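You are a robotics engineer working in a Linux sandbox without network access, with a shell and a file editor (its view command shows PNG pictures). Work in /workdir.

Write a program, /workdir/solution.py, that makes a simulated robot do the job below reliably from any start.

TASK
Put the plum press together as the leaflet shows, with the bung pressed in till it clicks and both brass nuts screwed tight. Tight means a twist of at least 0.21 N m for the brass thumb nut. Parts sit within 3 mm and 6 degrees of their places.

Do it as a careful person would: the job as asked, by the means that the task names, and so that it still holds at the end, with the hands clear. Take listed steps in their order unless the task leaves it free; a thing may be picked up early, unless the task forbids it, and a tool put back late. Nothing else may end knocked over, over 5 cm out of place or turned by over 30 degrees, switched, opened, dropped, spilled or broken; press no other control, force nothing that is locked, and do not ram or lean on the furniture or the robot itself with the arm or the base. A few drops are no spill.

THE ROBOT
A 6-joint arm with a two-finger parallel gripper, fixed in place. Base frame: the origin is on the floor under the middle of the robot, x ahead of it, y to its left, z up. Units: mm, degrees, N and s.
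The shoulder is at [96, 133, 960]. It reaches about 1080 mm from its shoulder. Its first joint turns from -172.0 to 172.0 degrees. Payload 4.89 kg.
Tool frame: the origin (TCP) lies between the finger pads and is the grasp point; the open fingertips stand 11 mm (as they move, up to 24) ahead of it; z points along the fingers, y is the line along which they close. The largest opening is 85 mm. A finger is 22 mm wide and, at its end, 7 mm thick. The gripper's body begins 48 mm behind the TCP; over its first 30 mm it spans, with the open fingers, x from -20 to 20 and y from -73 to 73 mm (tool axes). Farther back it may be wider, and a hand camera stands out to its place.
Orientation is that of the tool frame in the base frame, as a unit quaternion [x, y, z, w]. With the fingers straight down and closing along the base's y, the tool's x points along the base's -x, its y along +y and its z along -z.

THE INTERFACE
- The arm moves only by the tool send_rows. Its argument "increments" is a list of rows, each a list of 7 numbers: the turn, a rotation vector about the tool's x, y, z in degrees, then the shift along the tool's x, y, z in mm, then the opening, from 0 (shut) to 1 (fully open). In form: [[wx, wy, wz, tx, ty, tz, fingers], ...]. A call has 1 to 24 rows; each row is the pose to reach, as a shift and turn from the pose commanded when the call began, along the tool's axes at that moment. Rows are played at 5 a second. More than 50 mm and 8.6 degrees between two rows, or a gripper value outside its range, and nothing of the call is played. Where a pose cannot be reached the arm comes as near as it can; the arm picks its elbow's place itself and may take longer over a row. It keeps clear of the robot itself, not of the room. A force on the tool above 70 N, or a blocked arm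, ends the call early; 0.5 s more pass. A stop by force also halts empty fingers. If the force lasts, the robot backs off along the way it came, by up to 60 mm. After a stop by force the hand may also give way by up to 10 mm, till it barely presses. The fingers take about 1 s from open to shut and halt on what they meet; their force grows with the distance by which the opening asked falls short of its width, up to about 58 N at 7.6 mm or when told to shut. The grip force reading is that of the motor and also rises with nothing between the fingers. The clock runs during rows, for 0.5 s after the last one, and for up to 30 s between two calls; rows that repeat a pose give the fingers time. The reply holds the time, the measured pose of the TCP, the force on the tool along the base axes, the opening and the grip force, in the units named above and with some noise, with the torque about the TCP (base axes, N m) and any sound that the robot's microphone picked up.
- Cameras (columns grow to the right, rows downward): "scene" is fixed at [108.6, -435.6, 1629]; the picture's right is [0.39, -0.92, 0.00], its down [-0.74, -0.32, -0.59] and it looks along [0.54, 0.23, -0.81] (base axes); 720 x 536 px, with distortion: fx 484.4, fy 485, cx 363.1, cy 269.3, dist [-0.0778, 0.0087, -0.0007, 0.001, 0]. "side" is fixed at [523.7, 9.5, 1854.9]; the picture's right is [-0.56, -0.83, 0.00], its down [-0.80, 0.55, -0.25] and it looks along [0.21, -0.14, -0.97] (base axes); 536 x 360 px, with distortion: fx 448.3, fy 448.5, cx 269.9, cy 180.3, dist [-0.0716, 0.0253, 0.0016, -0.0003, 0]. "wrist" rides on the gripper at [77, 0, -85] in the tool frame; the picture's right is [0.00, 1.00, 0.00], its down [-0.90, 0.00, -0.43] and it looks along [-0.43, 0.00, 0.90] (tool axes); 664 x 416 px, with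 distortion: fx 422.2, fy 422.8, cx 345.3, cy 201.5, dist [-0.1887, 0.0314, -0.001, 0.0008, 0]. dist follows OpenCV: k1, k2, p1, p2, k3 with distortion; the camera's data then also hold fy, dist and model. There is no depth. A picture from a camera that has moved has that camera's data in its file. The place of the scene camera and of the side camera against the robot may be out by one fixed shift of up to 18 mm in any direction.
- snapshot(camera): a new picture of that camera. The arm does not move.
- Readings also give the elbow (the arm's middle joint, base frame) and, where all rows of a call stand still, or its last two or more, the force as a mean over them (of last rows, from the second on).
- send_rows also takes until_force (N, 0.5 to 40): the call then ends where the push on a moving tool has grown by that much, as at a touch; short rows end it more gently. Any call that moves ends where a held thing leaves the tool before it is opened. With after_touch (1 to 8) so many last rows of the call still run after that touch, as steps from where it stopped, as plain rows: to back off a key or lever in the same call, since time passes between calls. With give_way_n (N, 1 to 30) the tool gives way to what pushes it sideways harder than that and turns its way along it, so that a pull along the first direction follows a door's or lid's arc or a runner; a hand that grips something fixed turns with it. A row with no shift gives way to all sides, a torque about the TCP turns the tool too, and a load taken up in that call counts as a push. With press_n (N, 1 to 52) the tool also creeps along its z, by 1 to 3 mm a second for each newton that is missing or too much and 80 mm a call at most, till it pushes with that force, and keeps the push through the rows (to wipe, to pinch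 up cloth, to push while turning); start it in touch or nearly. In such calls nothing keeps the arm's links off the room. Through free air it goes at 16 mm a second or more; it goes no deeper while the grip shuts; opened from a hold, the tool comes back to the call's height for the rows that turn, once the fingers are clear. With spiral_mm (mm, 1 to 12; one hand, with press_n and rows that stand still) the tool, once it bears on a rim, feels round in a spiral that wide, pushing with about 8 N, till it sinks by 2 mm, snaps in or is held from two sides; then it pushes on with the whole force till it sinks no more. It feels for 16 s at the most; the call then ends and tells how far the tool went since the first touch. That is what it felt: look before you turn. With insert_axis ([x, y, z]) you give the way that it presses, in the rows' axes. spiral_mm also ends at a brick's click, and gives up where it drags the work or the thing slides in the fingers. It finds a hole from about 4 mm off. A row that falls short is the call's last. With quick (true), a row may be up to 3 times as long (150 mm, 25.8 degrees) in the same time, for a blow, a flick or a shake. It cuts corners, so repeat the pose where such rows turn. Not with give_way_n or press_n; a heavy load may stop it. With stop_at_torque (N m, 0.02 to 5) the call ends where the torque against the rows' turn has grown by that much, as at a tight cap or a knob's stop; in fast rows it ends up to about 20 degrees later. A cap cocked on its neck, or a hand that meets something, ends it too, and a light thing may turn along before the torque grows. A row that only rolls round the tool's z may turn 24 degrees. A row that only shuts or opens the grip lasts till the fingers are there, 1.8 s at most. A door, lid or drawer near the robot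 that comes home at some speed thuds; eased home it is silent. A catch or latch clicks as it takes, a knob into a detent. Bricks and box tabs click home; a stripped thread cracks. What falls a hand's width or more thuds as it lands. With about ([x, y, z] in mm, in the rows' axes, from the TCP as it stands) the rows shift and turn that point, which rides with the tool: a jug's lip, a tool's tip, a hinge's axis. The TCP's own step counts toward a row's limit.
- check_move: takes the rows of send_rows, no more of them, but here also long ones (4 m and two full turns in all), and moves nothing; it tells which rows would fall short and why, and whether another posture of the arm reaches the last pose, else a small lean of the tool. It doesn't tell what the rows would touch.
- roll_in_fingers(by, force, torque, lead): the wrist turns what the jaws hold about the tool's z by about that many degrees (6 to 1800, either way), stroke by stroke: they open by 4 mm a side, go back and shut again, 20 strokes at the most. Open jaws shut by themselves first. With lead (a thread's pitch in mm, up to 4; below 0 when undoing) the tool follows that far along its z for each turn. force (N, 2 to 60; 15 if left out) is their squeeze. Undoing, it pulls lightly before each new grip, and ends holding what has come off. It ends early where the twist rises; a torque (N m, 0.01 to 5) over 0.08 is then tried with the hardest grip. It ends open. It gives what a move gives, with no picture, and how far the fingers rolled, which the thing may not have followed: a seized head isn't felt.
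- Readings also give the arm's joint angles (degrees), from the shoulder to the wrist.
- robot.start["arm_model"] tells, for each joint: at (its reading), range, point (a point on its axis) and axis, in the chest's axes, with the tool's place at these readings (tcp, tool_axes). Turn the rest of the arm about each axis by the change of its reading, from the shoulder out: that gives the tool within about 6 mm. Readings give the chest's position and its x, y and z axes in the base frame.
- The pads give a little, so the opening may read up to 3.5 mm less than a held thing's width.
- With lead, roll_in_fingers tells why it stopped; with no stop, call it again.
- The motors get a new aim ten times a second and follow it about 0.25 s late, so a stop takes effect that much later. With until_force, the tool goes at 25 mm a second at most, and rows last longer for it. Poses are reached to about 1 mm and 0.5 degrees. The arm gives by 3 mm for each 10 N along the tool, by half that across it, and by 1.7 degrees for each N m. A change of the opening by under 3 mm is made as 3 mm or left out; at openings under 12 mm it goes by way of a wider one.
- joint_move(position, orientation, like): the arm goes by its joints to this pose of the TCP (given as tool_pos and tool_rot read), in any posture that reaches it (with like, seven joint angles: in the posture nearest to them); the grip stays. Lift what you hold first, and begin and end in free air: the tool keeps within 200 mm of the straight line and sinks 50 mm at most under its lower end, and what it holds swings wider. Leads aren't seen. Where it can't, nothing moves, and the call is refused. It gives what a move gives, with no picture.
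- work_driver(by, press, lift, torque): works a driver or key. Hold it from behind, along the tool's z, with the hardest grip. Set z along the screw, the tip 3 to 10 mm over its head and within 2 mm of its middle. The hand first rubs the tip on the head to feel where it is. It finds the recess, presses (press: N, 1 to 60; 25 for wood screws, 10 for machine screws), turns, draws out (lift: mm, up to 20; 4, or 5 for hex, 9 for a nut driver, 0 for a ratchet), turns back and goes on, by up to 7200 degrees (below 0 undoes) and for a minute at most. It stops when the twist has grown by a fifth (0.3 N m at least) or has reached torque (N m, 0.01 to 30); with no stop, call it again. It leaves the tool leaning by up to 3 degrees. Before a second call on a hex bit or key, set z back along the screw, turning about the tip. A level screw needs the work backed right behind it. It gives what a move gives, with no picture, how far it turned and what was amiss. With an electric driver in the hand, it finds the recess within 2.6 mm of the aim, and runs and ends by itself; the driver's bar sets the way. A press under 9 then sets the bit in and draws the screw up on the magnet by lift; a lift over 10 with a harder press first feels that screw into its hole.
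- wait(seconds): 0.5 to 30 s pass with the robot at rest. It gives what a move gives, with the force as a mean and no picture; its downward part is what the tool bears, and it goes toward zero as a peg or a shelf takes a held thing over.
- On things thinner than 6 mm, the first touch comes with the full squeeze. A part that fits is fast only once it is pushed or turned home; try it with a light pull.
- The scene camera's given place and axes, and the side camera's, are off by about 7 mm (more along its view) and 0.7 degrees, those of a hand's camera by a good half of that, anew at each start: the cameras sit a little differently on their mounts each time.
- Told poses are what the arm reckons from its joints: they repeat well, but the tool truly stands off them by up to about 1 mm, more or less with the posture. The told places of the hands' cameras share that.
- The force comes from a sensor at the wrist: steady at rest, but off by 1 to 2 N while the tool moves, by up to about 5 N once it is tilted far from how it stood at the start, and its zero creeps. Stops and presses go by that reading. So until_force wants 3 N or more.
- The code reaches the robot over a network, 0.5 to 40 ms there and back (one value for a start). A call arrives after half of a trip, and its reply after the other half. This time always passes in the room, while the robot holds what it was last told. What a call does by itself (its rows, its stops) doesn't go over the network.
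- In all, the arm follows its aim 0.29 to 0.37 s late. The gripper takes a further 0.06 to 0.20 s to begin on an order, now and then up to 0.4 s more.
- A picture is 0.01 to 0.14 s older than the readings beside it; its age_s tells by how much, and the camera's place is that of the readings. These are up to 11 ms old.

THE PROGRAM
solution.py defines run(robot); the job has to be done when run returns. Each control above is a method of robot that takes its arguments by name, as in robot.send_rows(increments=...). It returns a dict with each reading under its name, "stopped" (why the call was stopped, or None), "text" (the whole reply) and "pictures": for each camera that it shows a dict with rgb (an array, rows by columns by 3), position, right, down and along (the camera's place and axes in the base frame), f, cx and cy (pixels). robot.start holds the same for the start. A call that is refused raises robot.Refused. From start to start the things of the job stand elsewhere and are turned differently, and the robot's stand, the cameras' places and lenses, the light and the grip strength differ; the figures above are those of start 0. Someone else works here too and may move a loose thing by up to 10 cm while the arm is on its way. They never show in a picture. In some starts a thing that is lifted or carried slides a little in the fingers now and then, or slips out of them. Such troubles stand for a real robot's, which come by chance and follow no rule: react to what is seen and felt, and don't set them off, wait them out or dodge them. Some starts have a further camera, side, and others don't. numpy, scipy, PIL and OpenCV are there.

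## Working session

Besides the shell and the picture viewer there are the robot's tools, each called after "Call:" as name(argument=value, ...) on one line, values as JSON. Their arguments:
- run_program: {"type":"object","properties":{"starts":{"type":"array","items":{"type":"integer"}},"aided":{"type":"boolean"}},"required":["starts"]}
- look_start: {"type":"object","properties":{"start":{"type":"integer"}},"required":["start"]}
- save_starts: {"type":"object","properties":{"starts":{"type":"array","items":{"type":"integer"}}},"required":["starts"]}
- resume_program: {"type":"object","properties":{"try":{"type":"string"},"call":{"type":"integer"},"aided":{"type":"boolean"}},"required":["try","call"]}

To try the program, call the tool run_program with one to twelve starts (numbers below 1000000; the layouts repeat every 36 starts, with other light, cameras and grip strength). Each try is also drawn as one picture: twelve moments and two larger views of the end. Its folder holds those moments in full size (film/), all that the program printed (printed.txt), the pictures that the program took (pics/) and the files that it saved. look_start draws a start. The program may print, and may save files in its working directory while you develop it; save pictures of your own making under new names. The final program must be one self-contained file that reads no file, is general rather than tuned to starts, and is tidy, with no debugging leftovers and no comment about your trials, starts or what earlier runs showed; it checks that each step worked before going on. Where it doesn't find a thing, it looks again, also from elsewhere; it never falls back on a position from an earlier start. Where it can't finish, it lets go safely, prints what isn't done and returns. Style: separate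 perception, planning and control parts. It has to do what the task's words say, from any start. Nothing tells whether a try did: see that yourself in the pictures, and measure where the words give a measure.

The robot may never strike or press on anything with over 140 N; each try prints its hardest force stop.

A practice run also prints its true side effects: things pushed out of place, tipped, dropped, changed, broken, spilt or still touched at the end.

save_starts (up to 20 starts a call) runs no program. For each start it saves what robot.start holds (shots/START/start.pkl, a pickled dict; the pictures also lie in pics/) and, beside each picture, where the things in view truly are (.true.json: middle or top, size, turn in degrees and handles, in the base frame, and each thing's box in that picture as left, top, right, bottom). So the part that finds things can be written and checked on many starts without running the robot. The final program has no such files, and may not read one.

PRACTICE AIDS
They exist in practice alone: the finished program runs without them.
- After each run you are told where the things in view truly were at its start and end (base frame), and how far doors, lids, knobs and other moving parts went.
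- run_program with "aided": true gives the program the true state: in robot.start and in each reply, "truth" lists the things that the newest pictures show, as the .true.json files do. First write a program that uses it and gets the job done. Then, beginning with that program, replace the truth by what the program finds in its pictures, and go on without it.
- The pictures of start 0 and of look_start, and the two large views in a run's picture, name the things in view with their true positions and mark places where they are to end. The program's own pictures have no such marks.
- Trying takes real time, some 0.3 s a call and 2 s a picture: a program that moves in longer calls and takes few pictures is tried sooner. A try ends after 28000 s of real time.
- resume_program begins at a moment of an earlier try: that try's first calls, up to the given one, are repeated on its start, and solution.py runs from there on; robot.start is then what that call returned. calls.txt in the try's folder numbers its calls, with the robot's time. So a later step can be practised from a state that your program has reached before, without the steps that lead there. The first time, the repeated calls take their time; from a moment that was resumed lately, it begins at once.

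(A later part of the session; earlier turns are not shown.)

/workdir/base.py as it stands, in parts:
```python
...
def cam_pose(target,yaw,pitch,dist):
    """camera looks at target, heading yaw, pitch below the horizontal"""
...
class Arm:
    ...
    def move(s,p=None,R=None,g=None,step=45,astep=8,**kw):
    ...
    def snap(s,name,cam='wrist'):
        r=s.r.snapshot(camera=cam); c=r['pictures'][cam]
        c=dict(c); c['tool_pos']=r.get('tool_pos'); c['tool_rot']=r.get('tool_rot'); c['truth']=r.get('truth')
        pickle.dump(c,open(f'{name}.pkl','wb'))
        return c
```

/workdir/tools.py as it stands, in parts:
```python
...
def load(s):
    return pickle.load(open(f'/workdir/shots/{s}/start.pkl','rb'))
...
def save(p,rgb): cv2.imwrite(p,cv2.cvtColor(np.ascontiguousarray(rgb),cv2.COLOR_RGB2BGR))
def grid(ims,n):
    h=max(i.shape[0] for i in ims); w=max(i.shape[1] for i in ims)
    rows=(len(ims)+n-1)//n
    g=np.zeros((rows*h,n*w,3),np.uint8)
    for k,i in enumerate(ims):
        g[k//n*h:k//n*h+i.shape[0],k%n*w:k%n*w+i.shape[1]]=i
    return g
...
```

View /workdir/tmp/a.png

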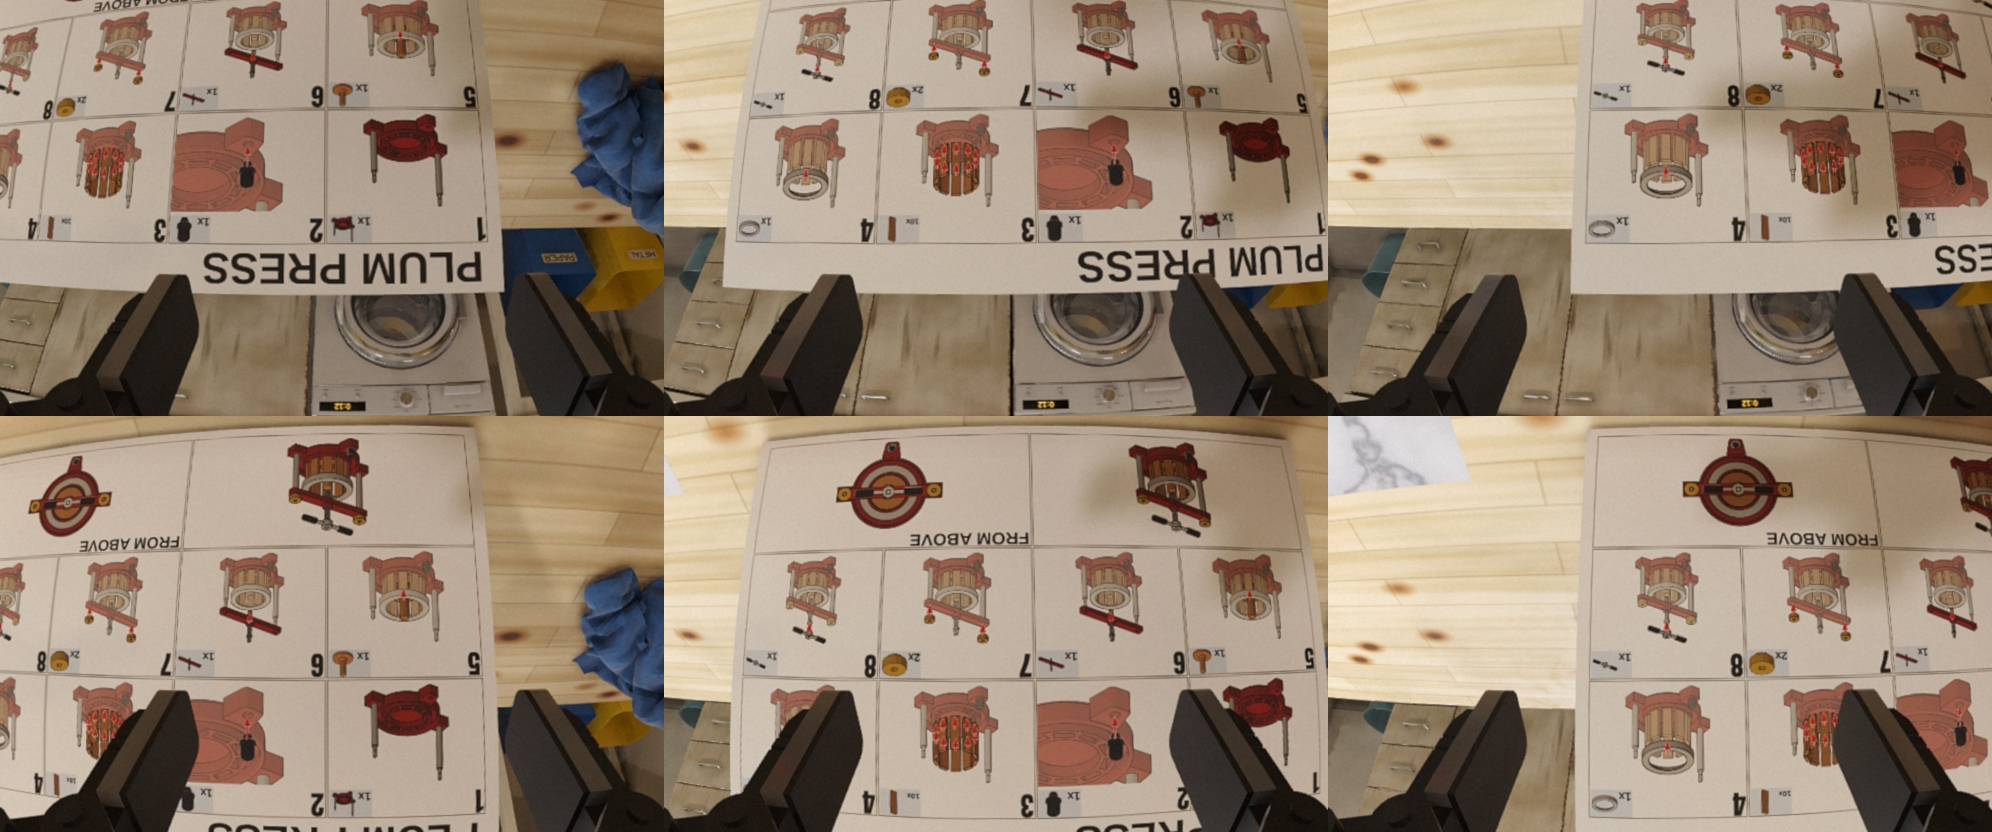

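View /workdir/tmp/b.png

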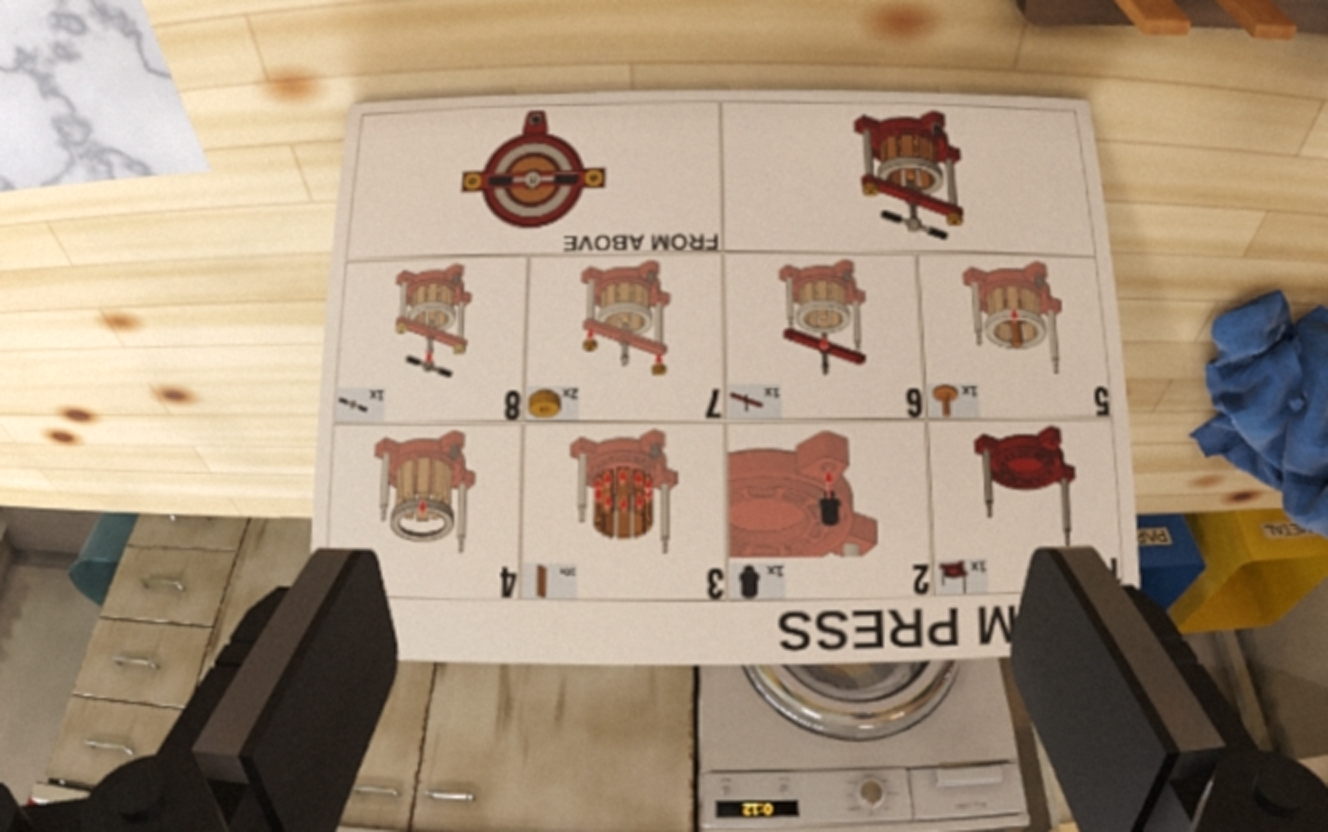

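```bash
cd /workdir; python3 -c "
from tools import *
ims=[pickle.load(open(f'runs/004_start0/l{k}.pkl','rb'))['rgb'] for k in range(7)]
a=ims[2][::-1,::-1][160:416,0:620]
b=ims[5][::-1,::-1][140:416,20:600]
save('tmp/a.png',cv2.resize(a,None,fx=3.2,fy=3.2,interpolation=cv2.INTER_CUBIC));save('tmp/b.png',cv2.resize(b,None,fx=3.2,fy=3.2,interpolation=cv2.INTER_CUBIC))"
```

```text
(no output)
```

View /workdir/tmp/a.png

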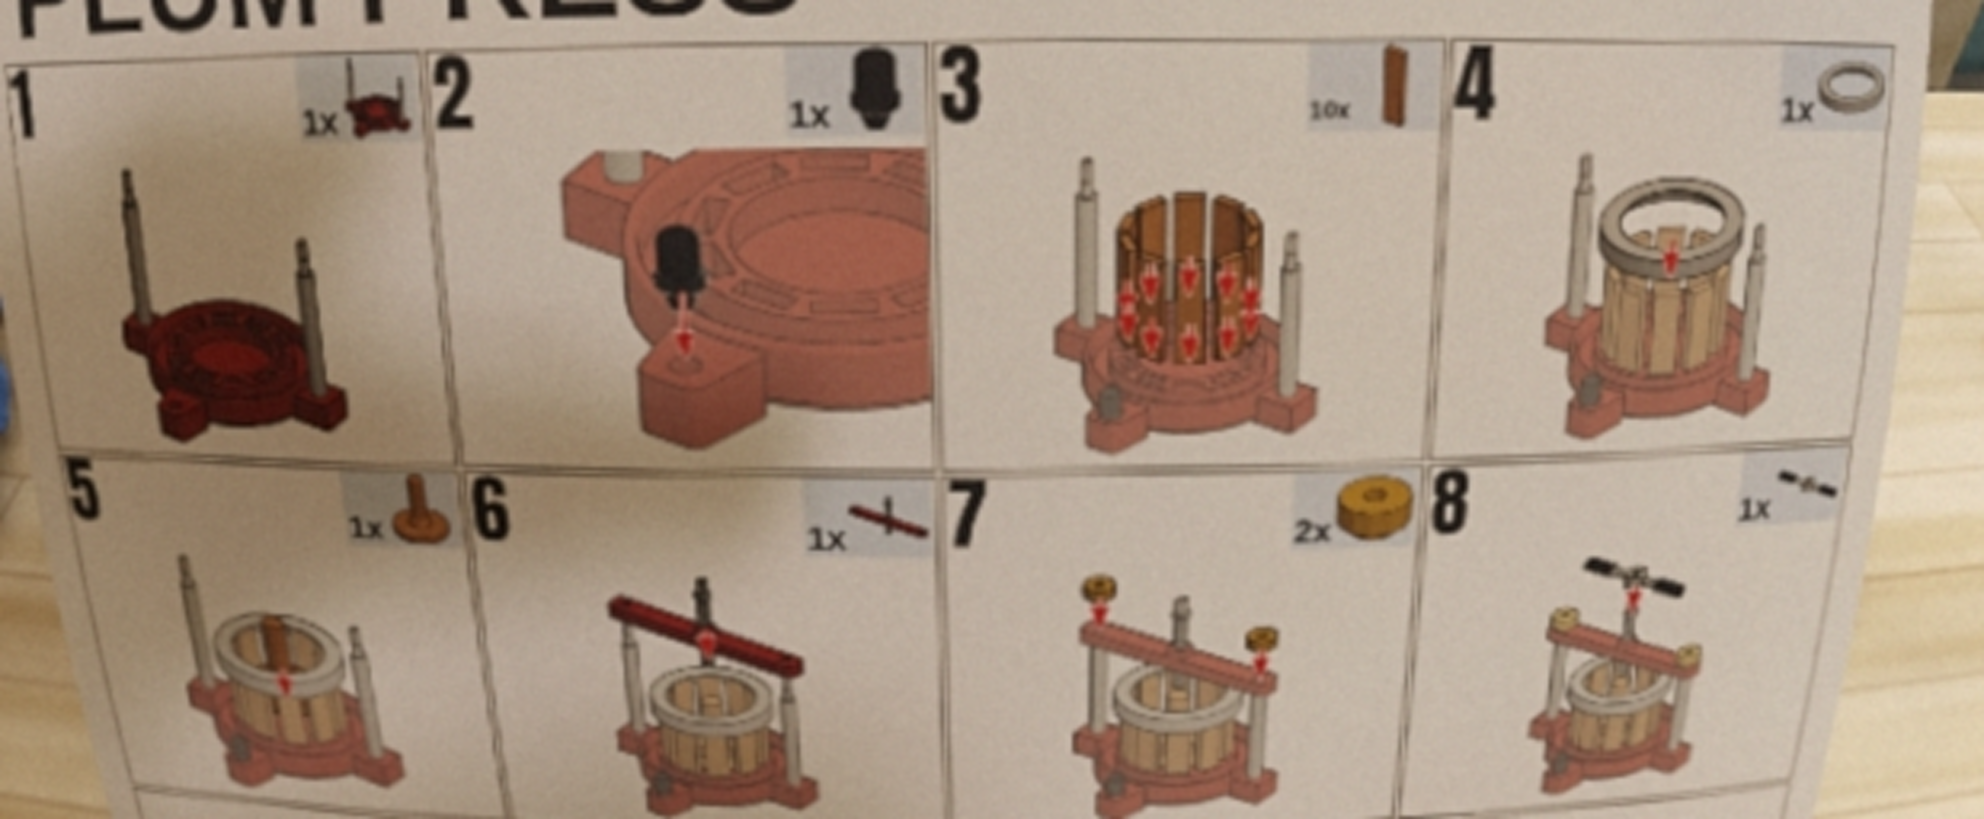

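View /workdir/tmp/b.png

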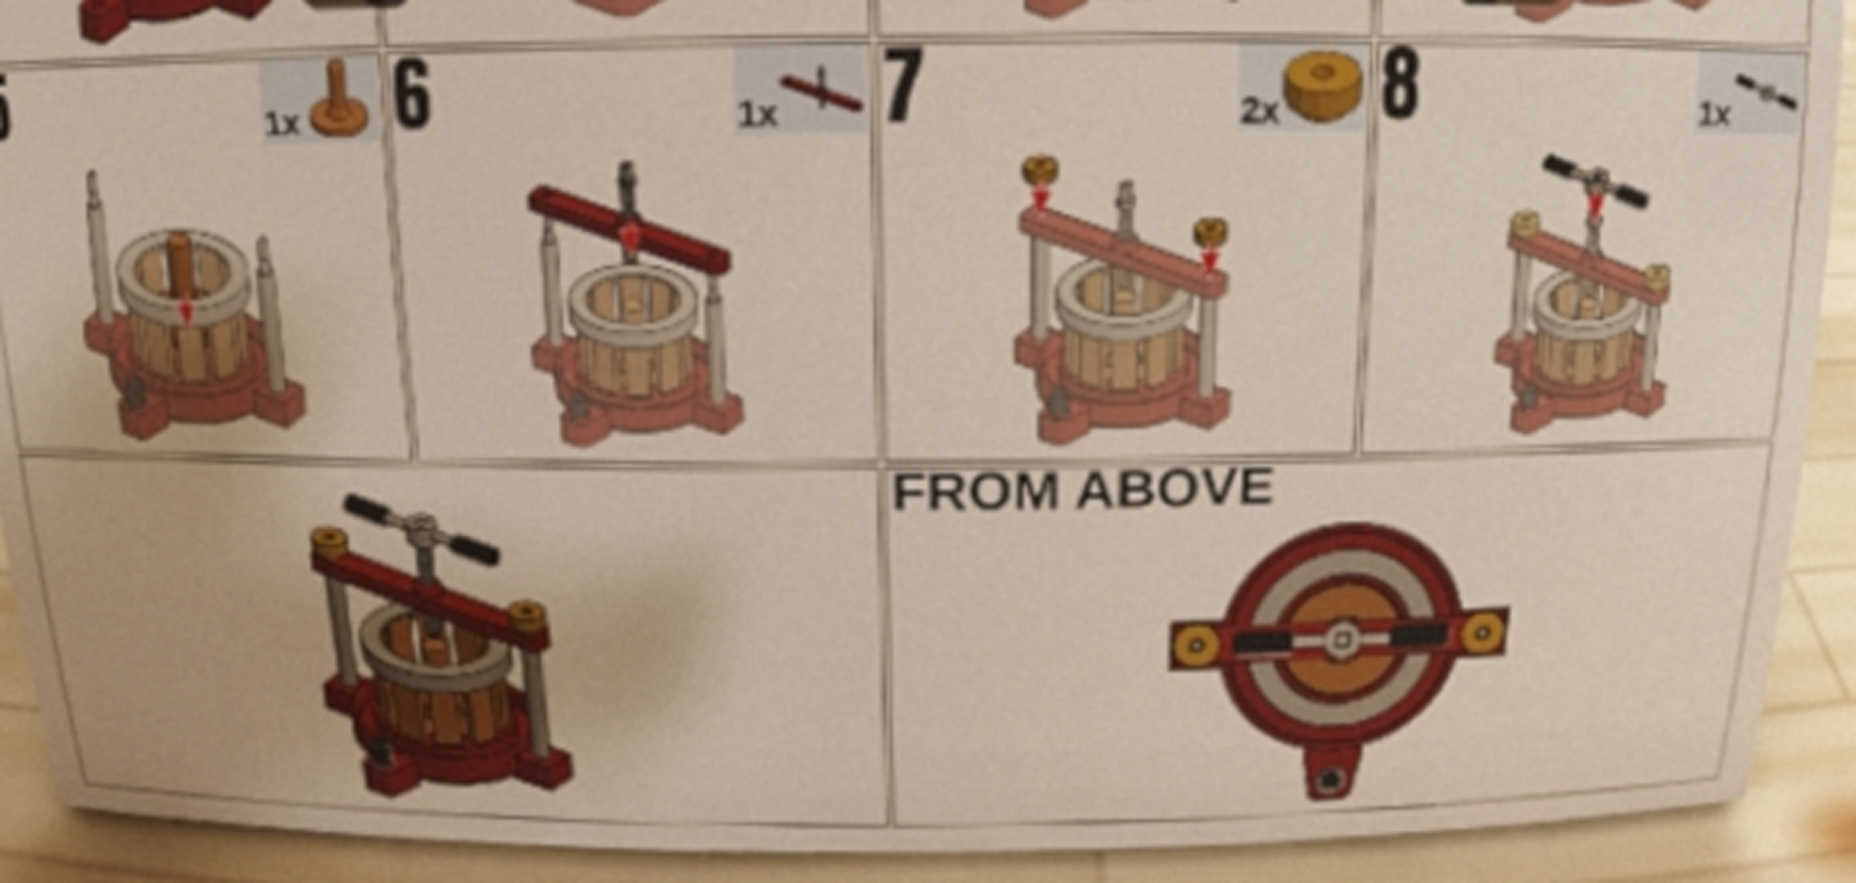

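```bash
cd /workdir; cat > exp2.py <<'EOF'
def run(robot):
    a=Arm(robot)
    def view(name,t,yaw,pitch,d):
        p,R=cam_pose(t,yaw,pitch,d)
        if np.linalg.norm((p-a.p)[:2])>120 and min(p[2],a.p[2])<960:
            a.move(np.array([a.p[0],a.p[1],max(980,a.p[2])])); a.move(np.array([p[0],p[1],max(980,p[2])]),R)
        r=a.move(p,R); robot.wait(seconds=0.5); a.snap(name); print(name,np.round(p),r['tool_pos'])
    pan=[707.8,-194.6,765]
    view('pan0',pan,-40,90,280)
    view('pan1',pan,-40,90,200)
    view('pan2',pan,-40,64.6,230)
    view('pan3',[707.8,-194.6,800],-40,40,260)
    view('pan4',pan,50,64.6,290)
    view('pan5',pan,-130,64.6,290)
    view('pan6',[707.8,-194.6,860],-40,30,220)
    sp=[707.8-97*.766,-194.6+97*.643,765]
    view('spout0',sp,-40,64.6,150)
    view('spout1',sp,-40,90,150)
    view('stave0',[870,-52,810],-40,64.6,260)
    view('stave1',[812,33,810],-40,45,190)
    view('hoop0',[1055,18,763],-40,64.6,200)
    view('hoop1',[1055,18,763],20,45,200)
    view('piston0',[922,134,797],-40,45,190)
    view('piston1',[922,134,797],-40,80,200)
    view('yoke0',[544,-431,812],-45,64.6,240)
    view('yoke1',[544,-431,812],-45,35,240)
    view('yoke2',[544,-431,812],-45,90,220)
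    view('handle0',[528,-375,764],-45,64.6,170)
    view('handle1',[528,-375,764],-45,90,200)
    view('nut0',[457,-279,764],-45,64.6,140)
    view('nut1',[457,-279,764],-45,40,160)
    view('bung0',[335,-405,748],-45,64.6,160)
    view('bung1',[335,-405,748],-135,64.6,160)
    view('bung2',[335,-405,748],-135,90,150)
EOF
cat base.py exp2.py > solution.py
```

```text
(no output)
```

Call:
run_program(starts=[0], aided=true)

```text
start 0: the program ran to its end; ended at 98 s after 91 calls; force stops 0; side effects: none; picture: runs/005_start0/film.png
truly, at the start (base frame, mm): plum press pan middle [694.0, -183.0, 823.0], turned -130.0 degrees; press stave middle [812.0, 33.0, 786.0], turned -130.0 degrees; press stave middle [776.0, -9.0, 786.0], turned -130.0 degrees; press stave middle [850.0, 1.0, 786.0], turned -130.0 degrees; press stave middle [814.0, -42.0, 786.0], turned -130.0 degrees; press stave middle [888.0, -32.0, 786.0], turned -130.0 degrees; press stave middle [853.0, -74.0, 786.0], turned -130.0 degrees; press stave middle [926.0, -64.0, 786.0], turned -130.0 degrees; press stave middle [891.0, -106.0, 786.0], turned -130.0 degrees; press stave middle [965.0, -96.0, 786.0], turned -130.0 degrees; press stave middle [929.0, -138.0, 786.0], turned -130.0 degrees; press hoop middle [1055.0, 18.0, 763.0], turned -148.0 degrees; press piston middle [922.0, 134.0, 797.0], turned -47.0 degrees; press yoke middle [544.0, -431.0, 812.0], turned -135.0 degrees; press handle middle [528.0, -375.0, 764.0], turned 44.0 degrees; brass thumb nut middle [457.0, -279.0, 764.0], turned 130.0 degrees
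truly, at the end (base frame, mm): plum press pan middle [694.0, -183.0, 823.0], turned -130.0 degrees; press stave middle [812.0, 33.0, 786.0], turned -130.0 degrees; press stave middle [776.0, -9.0, 786.0], turned -130.0 degrees; press stave middle [850.0, 1.0, 786.0], turned -130.0 degrees; press stave middle [814.0, -42.0, 786.0], turned -130.0 degrees; press stave middle [888.0, -32.0, 786.0], turned -130.0 degrees; press stave middle [853.0, -74.0, 786.0], turned -130.0 degrees; press stave middle [926.0, -64.0, 786.0], turned -130.0 degrees; press stave middle [891.0, -106.0, 786.0], turned -130.0 degrees; press stave middle [965.0, -96.0, 786.0], turned -130.0 degrees; press stave middle [929.0, -138.0, 786.0], turned -130.0 degrees; press hoop middle [1055.0, 18.0, 763.0], turned -148.0 degrees; press piston middle [922.0, 134.0, 797.0], turned -47.0 degrees; press yoke middle [544.0, -431.0, 812.0], turned -135.0 degrees; press handle middle [528.0, -375.0, 764.0], turned 44.0 degrees; brass thumb nut middle [457.0, -279.0, 764.0], turned 130.0 degrees
pan0 [ 733. -216.  935.] [732.8, -215.7, 935.2]
pan1 [ 733. -216.  855.] [733.0, -215.9, 855.2]
pan2 [ 691. -181.  888.] [690.6, -180.7, 887.6]
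pan3 [ 636. -134.  922.] [636.0, -134.2, 922.2]
pan4 [ 677. -231.  942.] [677.2, -231.2, 942.1]
pan5 [ 738. -158.  942.] [738.6, -158.0, 942.0]
pan6 [ 647. -144.  943.] [647.6, -144.3, 943.8]
spout0 [ 643. -140.  815.] [643.2, -140.3, 814.9]
spout1 [ 659. -153.  805.] [658.4, -153.6, 805.5]
stave0 [843. -30. 960.] [843.4, -29.5, 959.5]
stave1 [786.  54. 890.] [786.3, 54.4, 890.6]
hoop0 [1048.   24.  858.] [975.6, 24.9, 859.3]
hoop1 [1017.    4.  850.] [945.5, 4.6, 849.7]
piston0 [896. 155. 877.] [822.5, 157.3, 855.5]
piston1 [935. 123. 891.] [860.0, 125.6, 874.9]
yoke0 [ 526. -413.  944.] [446.5, -405.7, 929.2]
yoke1 [ 482. -369.  914.] [405.9, -364.1, 892.6]
yoke2 [ 567. -454.  922.] [490.1, -448.9, 914.0]
handle0 [ 531. -378.  832.] [461.7, -378.7, 817.3]
handle1 [ 551. -398.  854.] [479.7, -397.9, 841.3]
nut0 [ 469. -291.  805.] [401.7, -294.3, 779.5]
nut1 [ 445. -267.  821.] [376.8, -268.9, 791.6]
bung0 [ 341. -411.  807.] [273.7, -414.4, 778.2]
bung1 [ 329. -411.  807.] [262.3, -414.1, 777.8]
bung2 [ 312. -428.  788.] [246.8, -432.7, 758.0]
```

```bash
cd /workdir; cat >> tools.py <<'EOF'
def L(run,name):
    import glob
    d=glob.glob(f'/workdir/runs/{run:03d}_*')[0]
    return pickle.load(open(f'{d}/{name}.pkl','rb'))
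def show(run,names,n=3,out='a',s=1):
    ims=[]
    for k in names:
        im=L(run,k)['rgb'].copy()
        if s!=1: im=cv2.resize(im,None,fx=s,fy=s,interpolation=cv2.INTER_CUBIC)
        cv2.putText(im,k,(5,20),0,0.6,(255,0,255),1); ims.append(im)
    save(f'/workdir/tmp/{out}.png',grid(ims,n))
EOF
python3 -c "
from tools import *
show(5,['pan0','pan1','pan2','pan3','pan4','pan5','pan6','spout0','spout1'])
show(5,['stave0','stave1','hoop0','hoop1','piston0','piston1','yoke0','yoke1','yoke2','handle0','handle1','nut0'],3,'b')"
```

```text
(no output)
```

View /workdir/tmp/a.png

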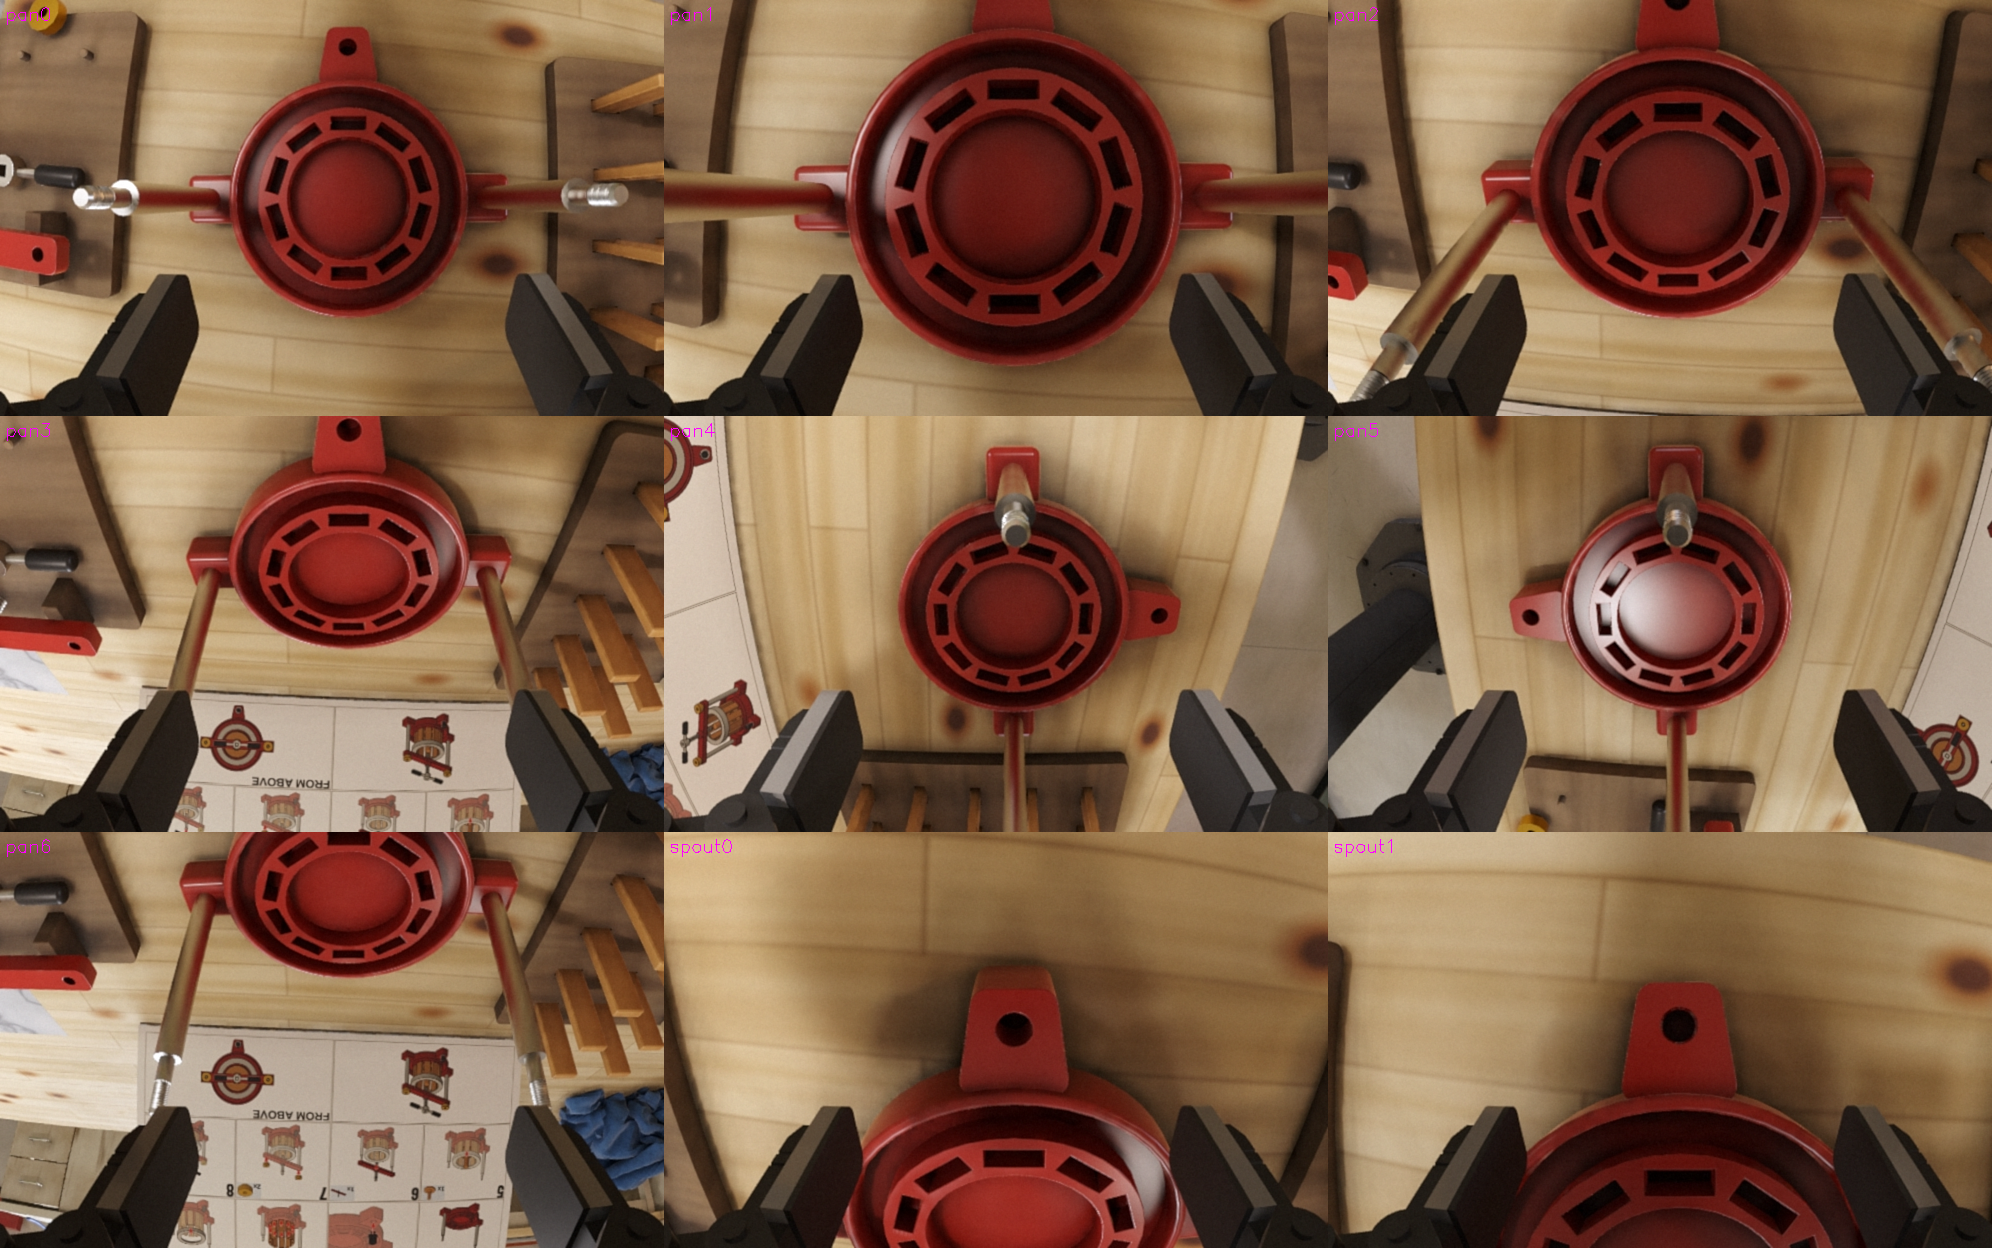

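View /workdir/tmp/b.png

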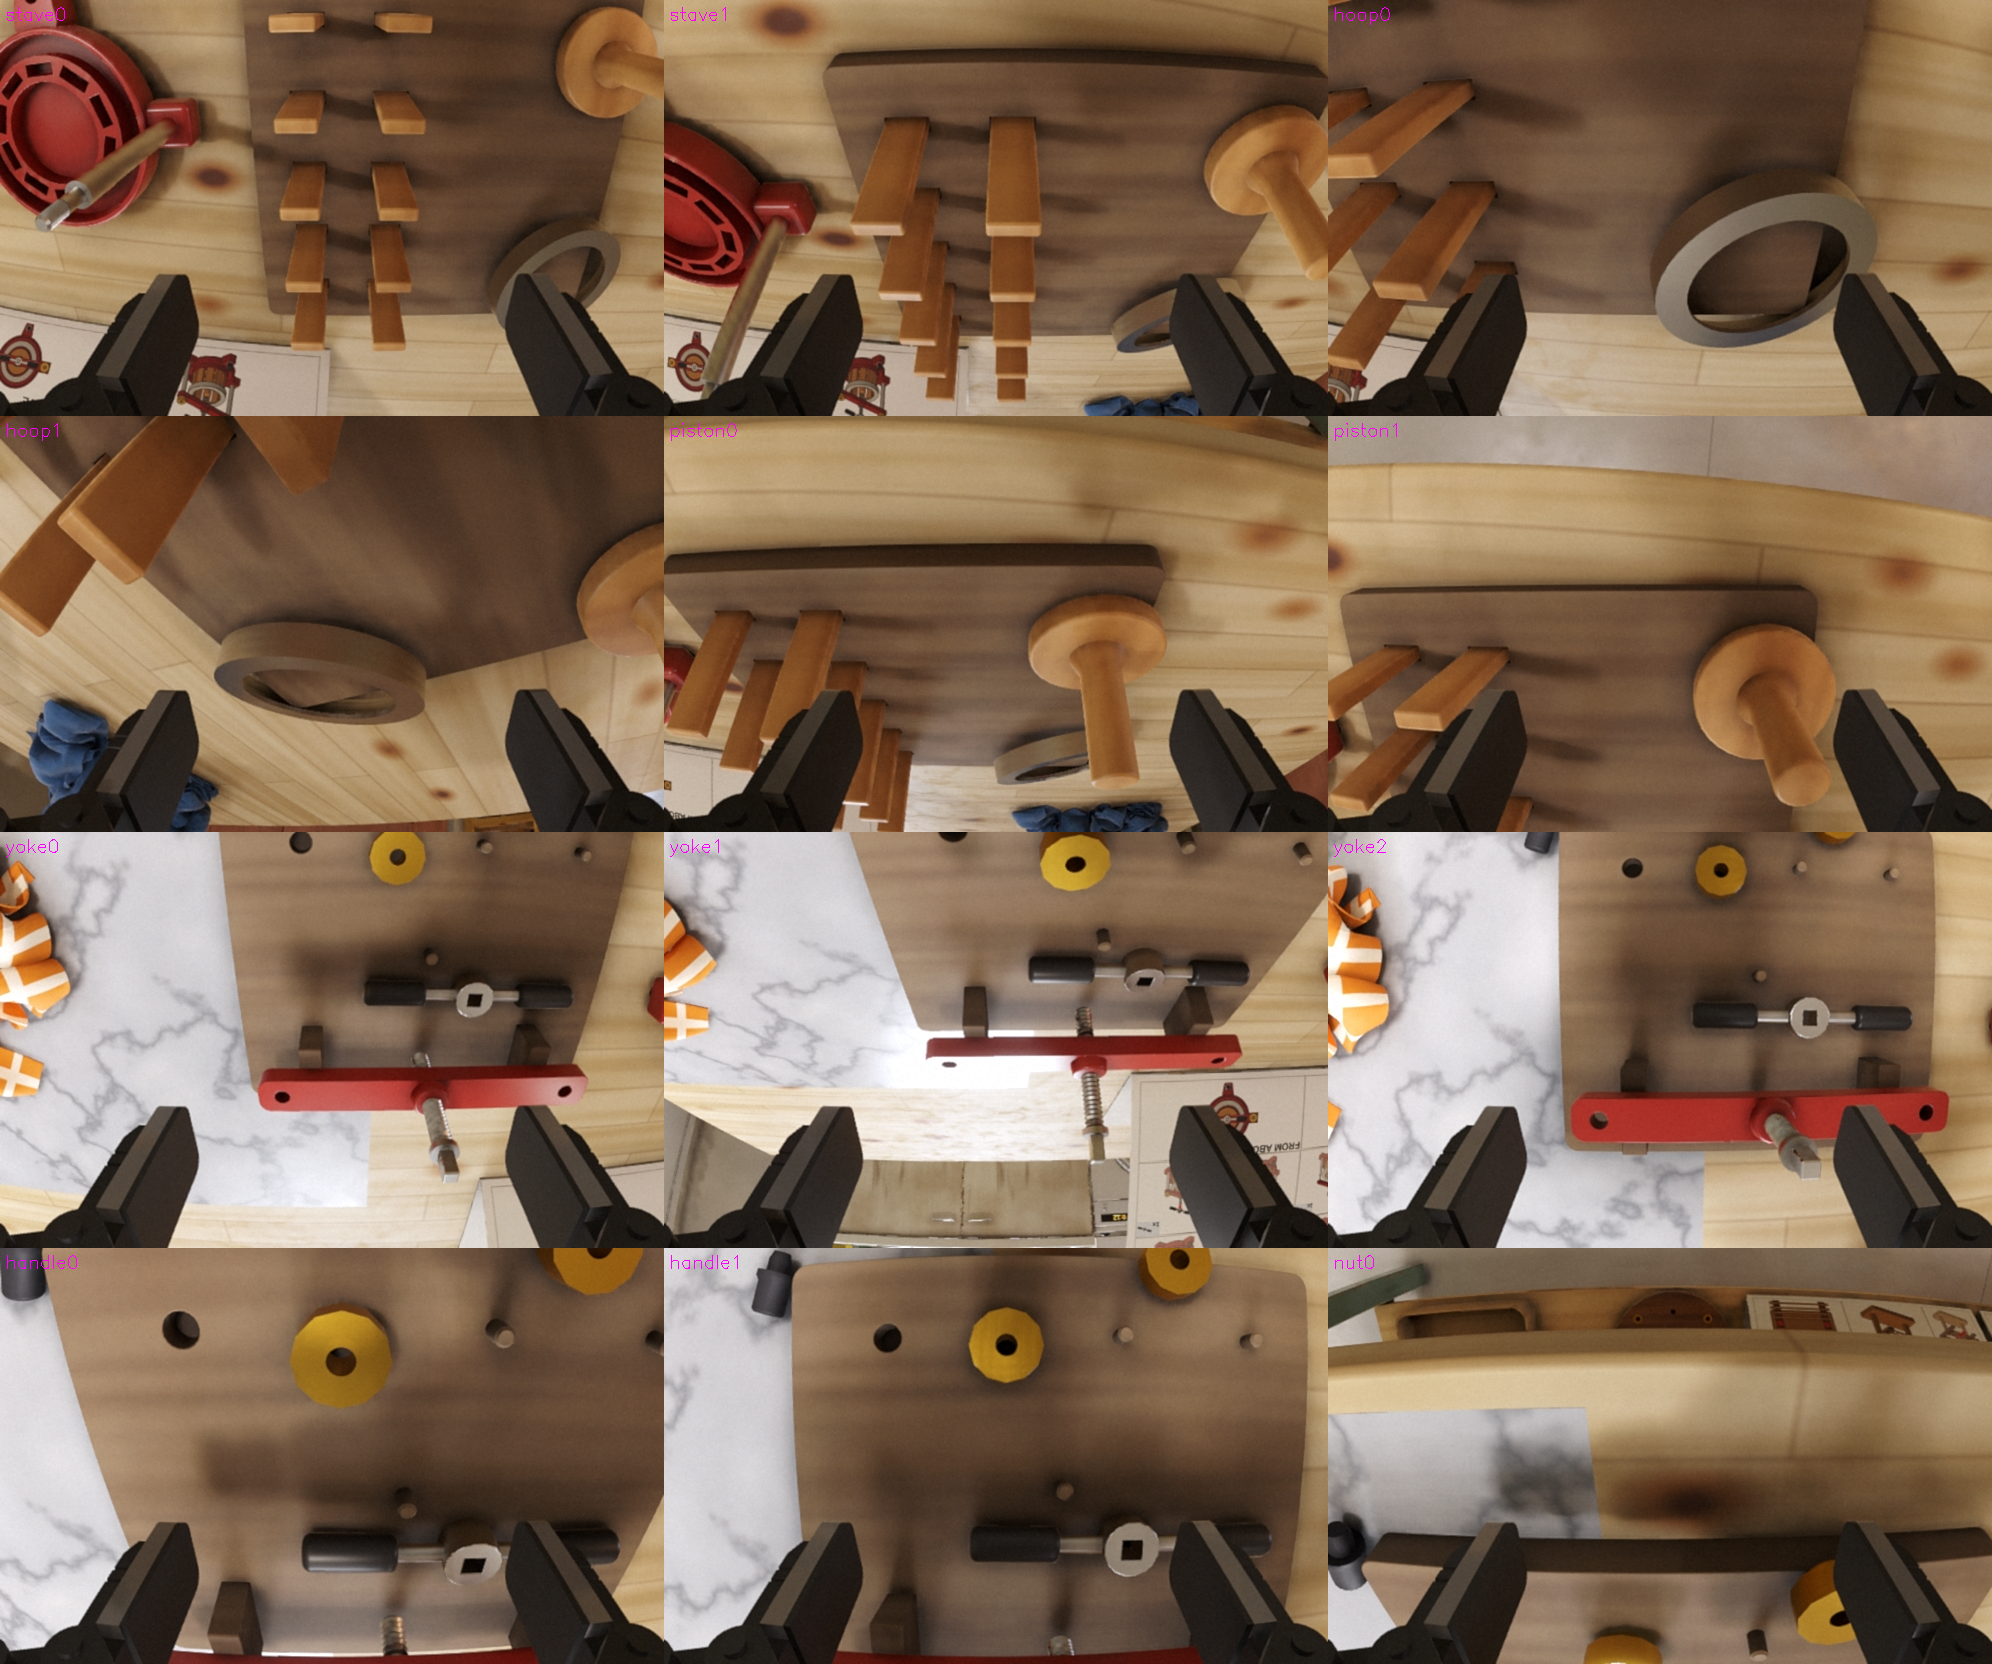

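```bash
cd /workdir; python3 -c "
from tools import *
from scipy.spatial.transform import Rotation as Rot
ims=[]
for s in range(12):
    d=load(s); c=d['pictures']['wrist']; R=Rot.from_quat(d['tool_rot']).as_matrix()
    print(s,np.round(R.T@(c['position']-d['tool_pos']),1),np.round(R.T@c['right'],4),np.round(R.T@c['along'],4),c['f'],c['fy'],c['cx'],c['cy'],c['dist'],c['rgb'].shape,d['gripper_width'])
    K=np.array([[c['f'],0,c['cx']],[0,c['fy'],c['cy']],[0,0,1]]);K2=np.array([[420,0,332],[0,420,208],[0,0,1.]])
    im=cv2.undistort(c['rgb'],K,c['dist'],None,K2)[240:]
    im=(255*(im/255.)**0.6).astype(np.uint8)
    for x in (180,520): cv2.line(im,(x,0),(x,200),(255,0,255))
    cv2.line(im,(0,45),(700,45),(255,0,255))
    ims.append(im)
save('tmp/a.png',grid(ims,3))
print(load(3)['arm_model'])
"
```

```text
0 [ 76.1   0.5 -84.8] [2.5e-03 1.0e+00 6.0e-04] [-4.297e-01  6.000e-04  9.030e-01] 422.2 422.8 345.3 201.5 [-0.1887  0.0314 -0.001   0.0008  0.    ] (416, 664, 3) 85.2
1 [ 76.4  -0.8 -84.7] [7.0e-04 1.0e+00 1.5e-03] [-0.4293 -0.001   0.9031] 422.2 422.8 345.3 201.5 [-0.1887  0.0314 -0.001   0.0008  0.    ] (416, 664, 3) 85.3
2 [ 77.8  -0.2 -84.5] [ 0.0022  1.     -0.    ] [-4.312e-01  9.000e-04  9.023e-01] 422.2 422.8 345.3 201.5 [-0.1887  0.0314 -0.001   0.0008  0.    ] (416, 664, 3) 85.2
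3 [ 77.9  -0.7 -84.4] [ 0.0012  1.     -0.0011] [-0.4301  0.0015  0.9027] 422.2 422.8 345.3 201.5 [-0.1887  0.0314 -0.001   0.0008  0.    ] (416, 664, 3) 85.1
4 [ 77.3  -0.6 -84.7] [0.0012 1.     0.0012] [-4.323e-01 -6.000e-04  9.018e-01] 422.2 422.8 345.3 201.5 [-0.1887  0.0314 -0.001   0.0008  0.    ] (416, 664, 3) 85.2
5 [ 77.1  -0.8 -84.5] [1.1e-03 1.0e+00 3.0e-04] [-4.317e-01  3.000e-04  9.020e-01] 422.2 422.8 345.3 201.5 [-0.1887  0.0314 -0.001   0.0008  0.    ] (416, 664, 3) 85.3
6 [ 77.5   0.7 -84.8] [-1.8e-03  1.0e+00 -8.0e-04] [-0.4311  0.      0.9023] 422.2 422.8 345.3 201.5 [-0.1887  0.0314 -0.001   0.0008  0.    ] (416, 664, 3) 85.2
7 [ 76.7   1.  -84.6] [4.e-04 1.e+00 7.e-04] [-4.311e-01 -5.000e-04  9.023e-01] 422.2 422.8 345.3 201.5 [-0.1887  0.0314 -0.001   0.0008  0.    ] (416, 664, 3) 85.1
8 [ 76.9  -0.9 -84.6] [-2.e-04  1.e+00  3.e-04] [-4.301e-01 -4.000e-04  9.028e-01] 422.2 422.8 345.3 201.5 [-0.1887  0.0314 -0.001   0.0008  0.    ] (416, 664, 3) 85.2
9 [ 77.6   0.7 -84.7] [-2.1e-03  1.0e+00  5.0e-04] [-0.4299 -0.0013  0.9029] 422.2 422.8 345.3 201.5 [-0.1887  0.0314 -0.001   0.0008  0.    ] (416, 664, 3) 85.2
10 [ 77.4  -0.8 -84.7] [6.0e-04 1.0e+00 1.4e-03] [-0.4305 -0.001   0.9026] 422.2 422.8 345.3 201.5 [-0.1887  0.0314 -0.001   0.0008  0.    ] (416, 664, 3) 85.3
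11 [ 76.1   0.4 -84.5] [1.1e-03 1.0e+00 1.0e-04] [-4.310e-01  3.000e-04  9.023e-01] 422.2 422.8 345.3 201.5 [-0.1887  0.0314 -0.001   0.0008  0.    ] (416, 664, 3) 85.3
{'at': [-68.1, 4.14, 0.0, 93.11, 97.22, 90.09, -68.13], 'range': [[-170.0, 170.0], [-95.0, 112.0], [0.0, 0.0], [2.0, 164.0], [-66.0, 273.0], [-170.0, 170.0], [-175.0, 175.0]], 'point': [[60.0, 0.0, 0.0], [188.0, 51.5, 0.0], [188.0, 51.5, 0.0], [77.9, -25.9, 423.9], [223.0, -386.7, 374.4], [340.8, -339.3, 374.4], [377.9, -432.1, 274.4]], 'axis': [[0.0, 0.0, 1.0], [0.9279, 0.3729, 0.0], [0.0, 0.0, 0.0], [0.9279, 0.3729, 0.0], [-0.9279, -0.3729, 0.0], [-0.3729, 0.9279, 0.0006], [-0.0016, 0.0, -1.0]], 'slides': [False, False, False, False, False, False, False], 'tcp': [377.7, -432.1, 132.3], 'tool_axes': [[-1.0, -0.0005, 0.0016], [-0.0005, 1.0, 0.0], [-0.0016, 0.0, -1.0]]}
```

View /workdir/tmp/a.png

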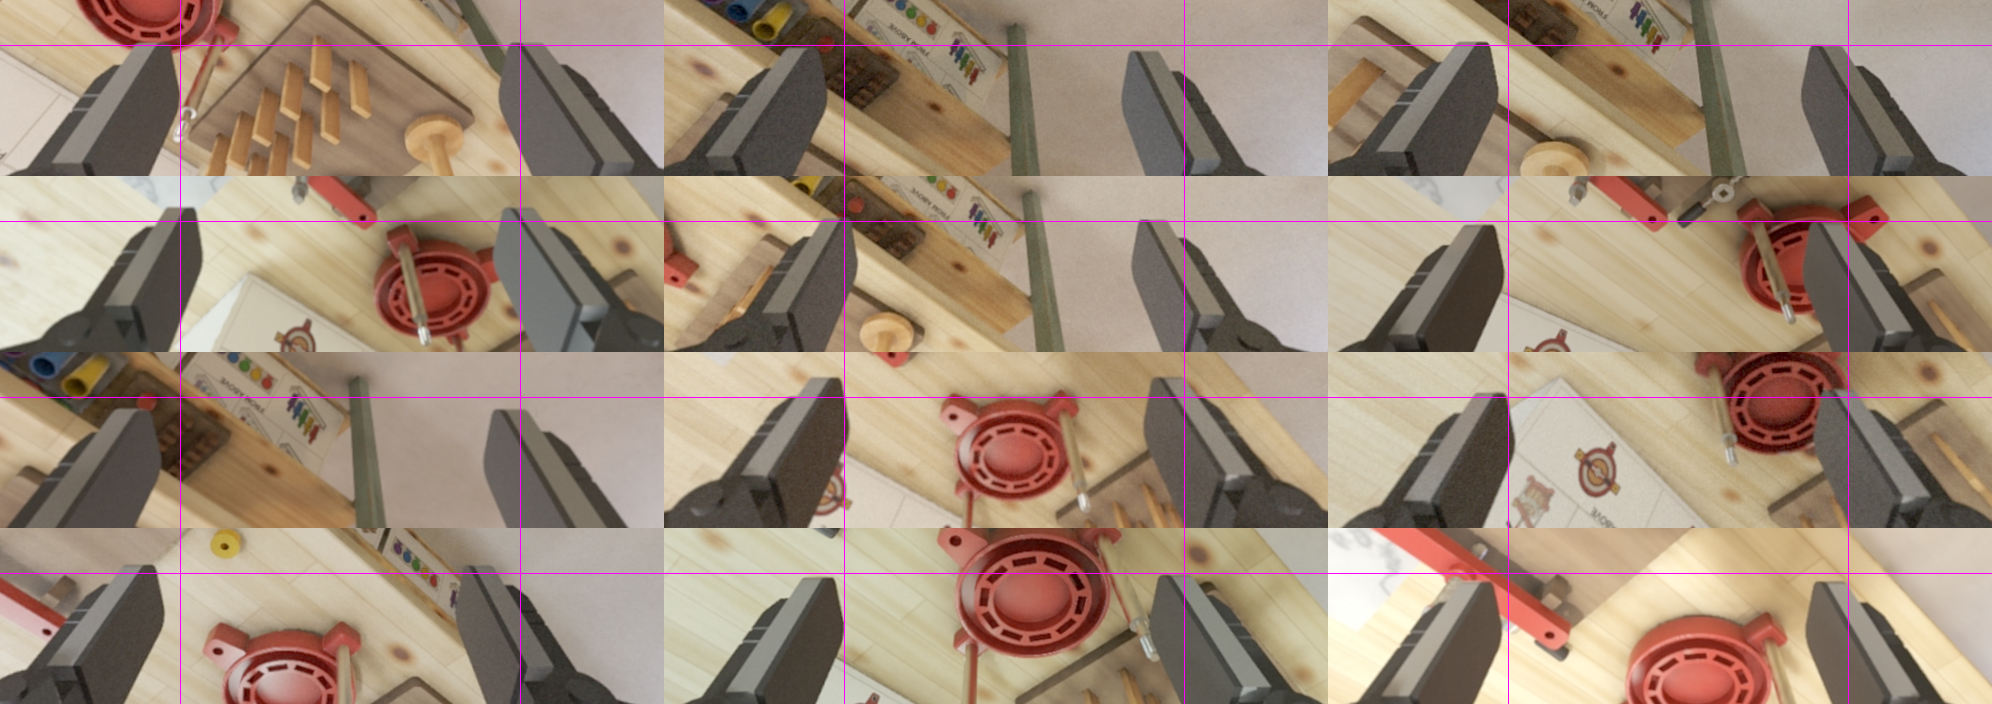

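```bash
cd /workdir; python3 -c "
from tools import *
from scipy.spatial.transform import Rotation as Rot
for k in 'pan0 pan1 pan2 pan3 pan4 pan5 pan6 spout0 stave0 hoop0 yoke0 nut0 bung1'.split():
    c=L(5,k); R=Rot.from_quat(c['tool_rot']).as_matrix()
    print(k,np.round(R.T@(c['position']-c['tool_pos']),2),np.round(R.T@c['right'],4),np.round(R.T@c['along'],4),c['tool_rot'],c['position'],c['age_s'])
print(c.keys()); print(c['truth'])
show(5,['nut1','bung0','bung1','bung2'],4)
"; ls runs/005_start0/pics | head -20
```

```text
000_scene.json
000_scene.png
000_side.json
000_side.png
000_wrist.json
000_wrist.png
005_wrist.json
005_wrist.png
009_wrist.json
009_wrist.png
012_wrist.json
012_wrist.png
016_wrist.json
016_wrist.png
020_wrist.json
020_wrist.png
024_wrist.json
024_wrist.png
028_wrist.json
028_wrist.pngTraceback (most recent call last):
  File "<string>", line 5, in <module>
    c=L(5,k); R=Rot.from_quat(c['tool_rot']).as_matrix()
                ~~~~~~~~~~~~~^^^^^^^^^^^^^^^
  File "scipy/spatial/transform/_rotation.pyx", line 1012, in scipy.spatial.transform._rotation.Rotation.from_quat
  File "scipy/spatial/transform/_rotation.pyx", line 850, in scipy.spatial.transform._rotation.Rotation.__init__
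ValueError: Expected `quat` to have shape (4,) or (N, 4), got ().
```

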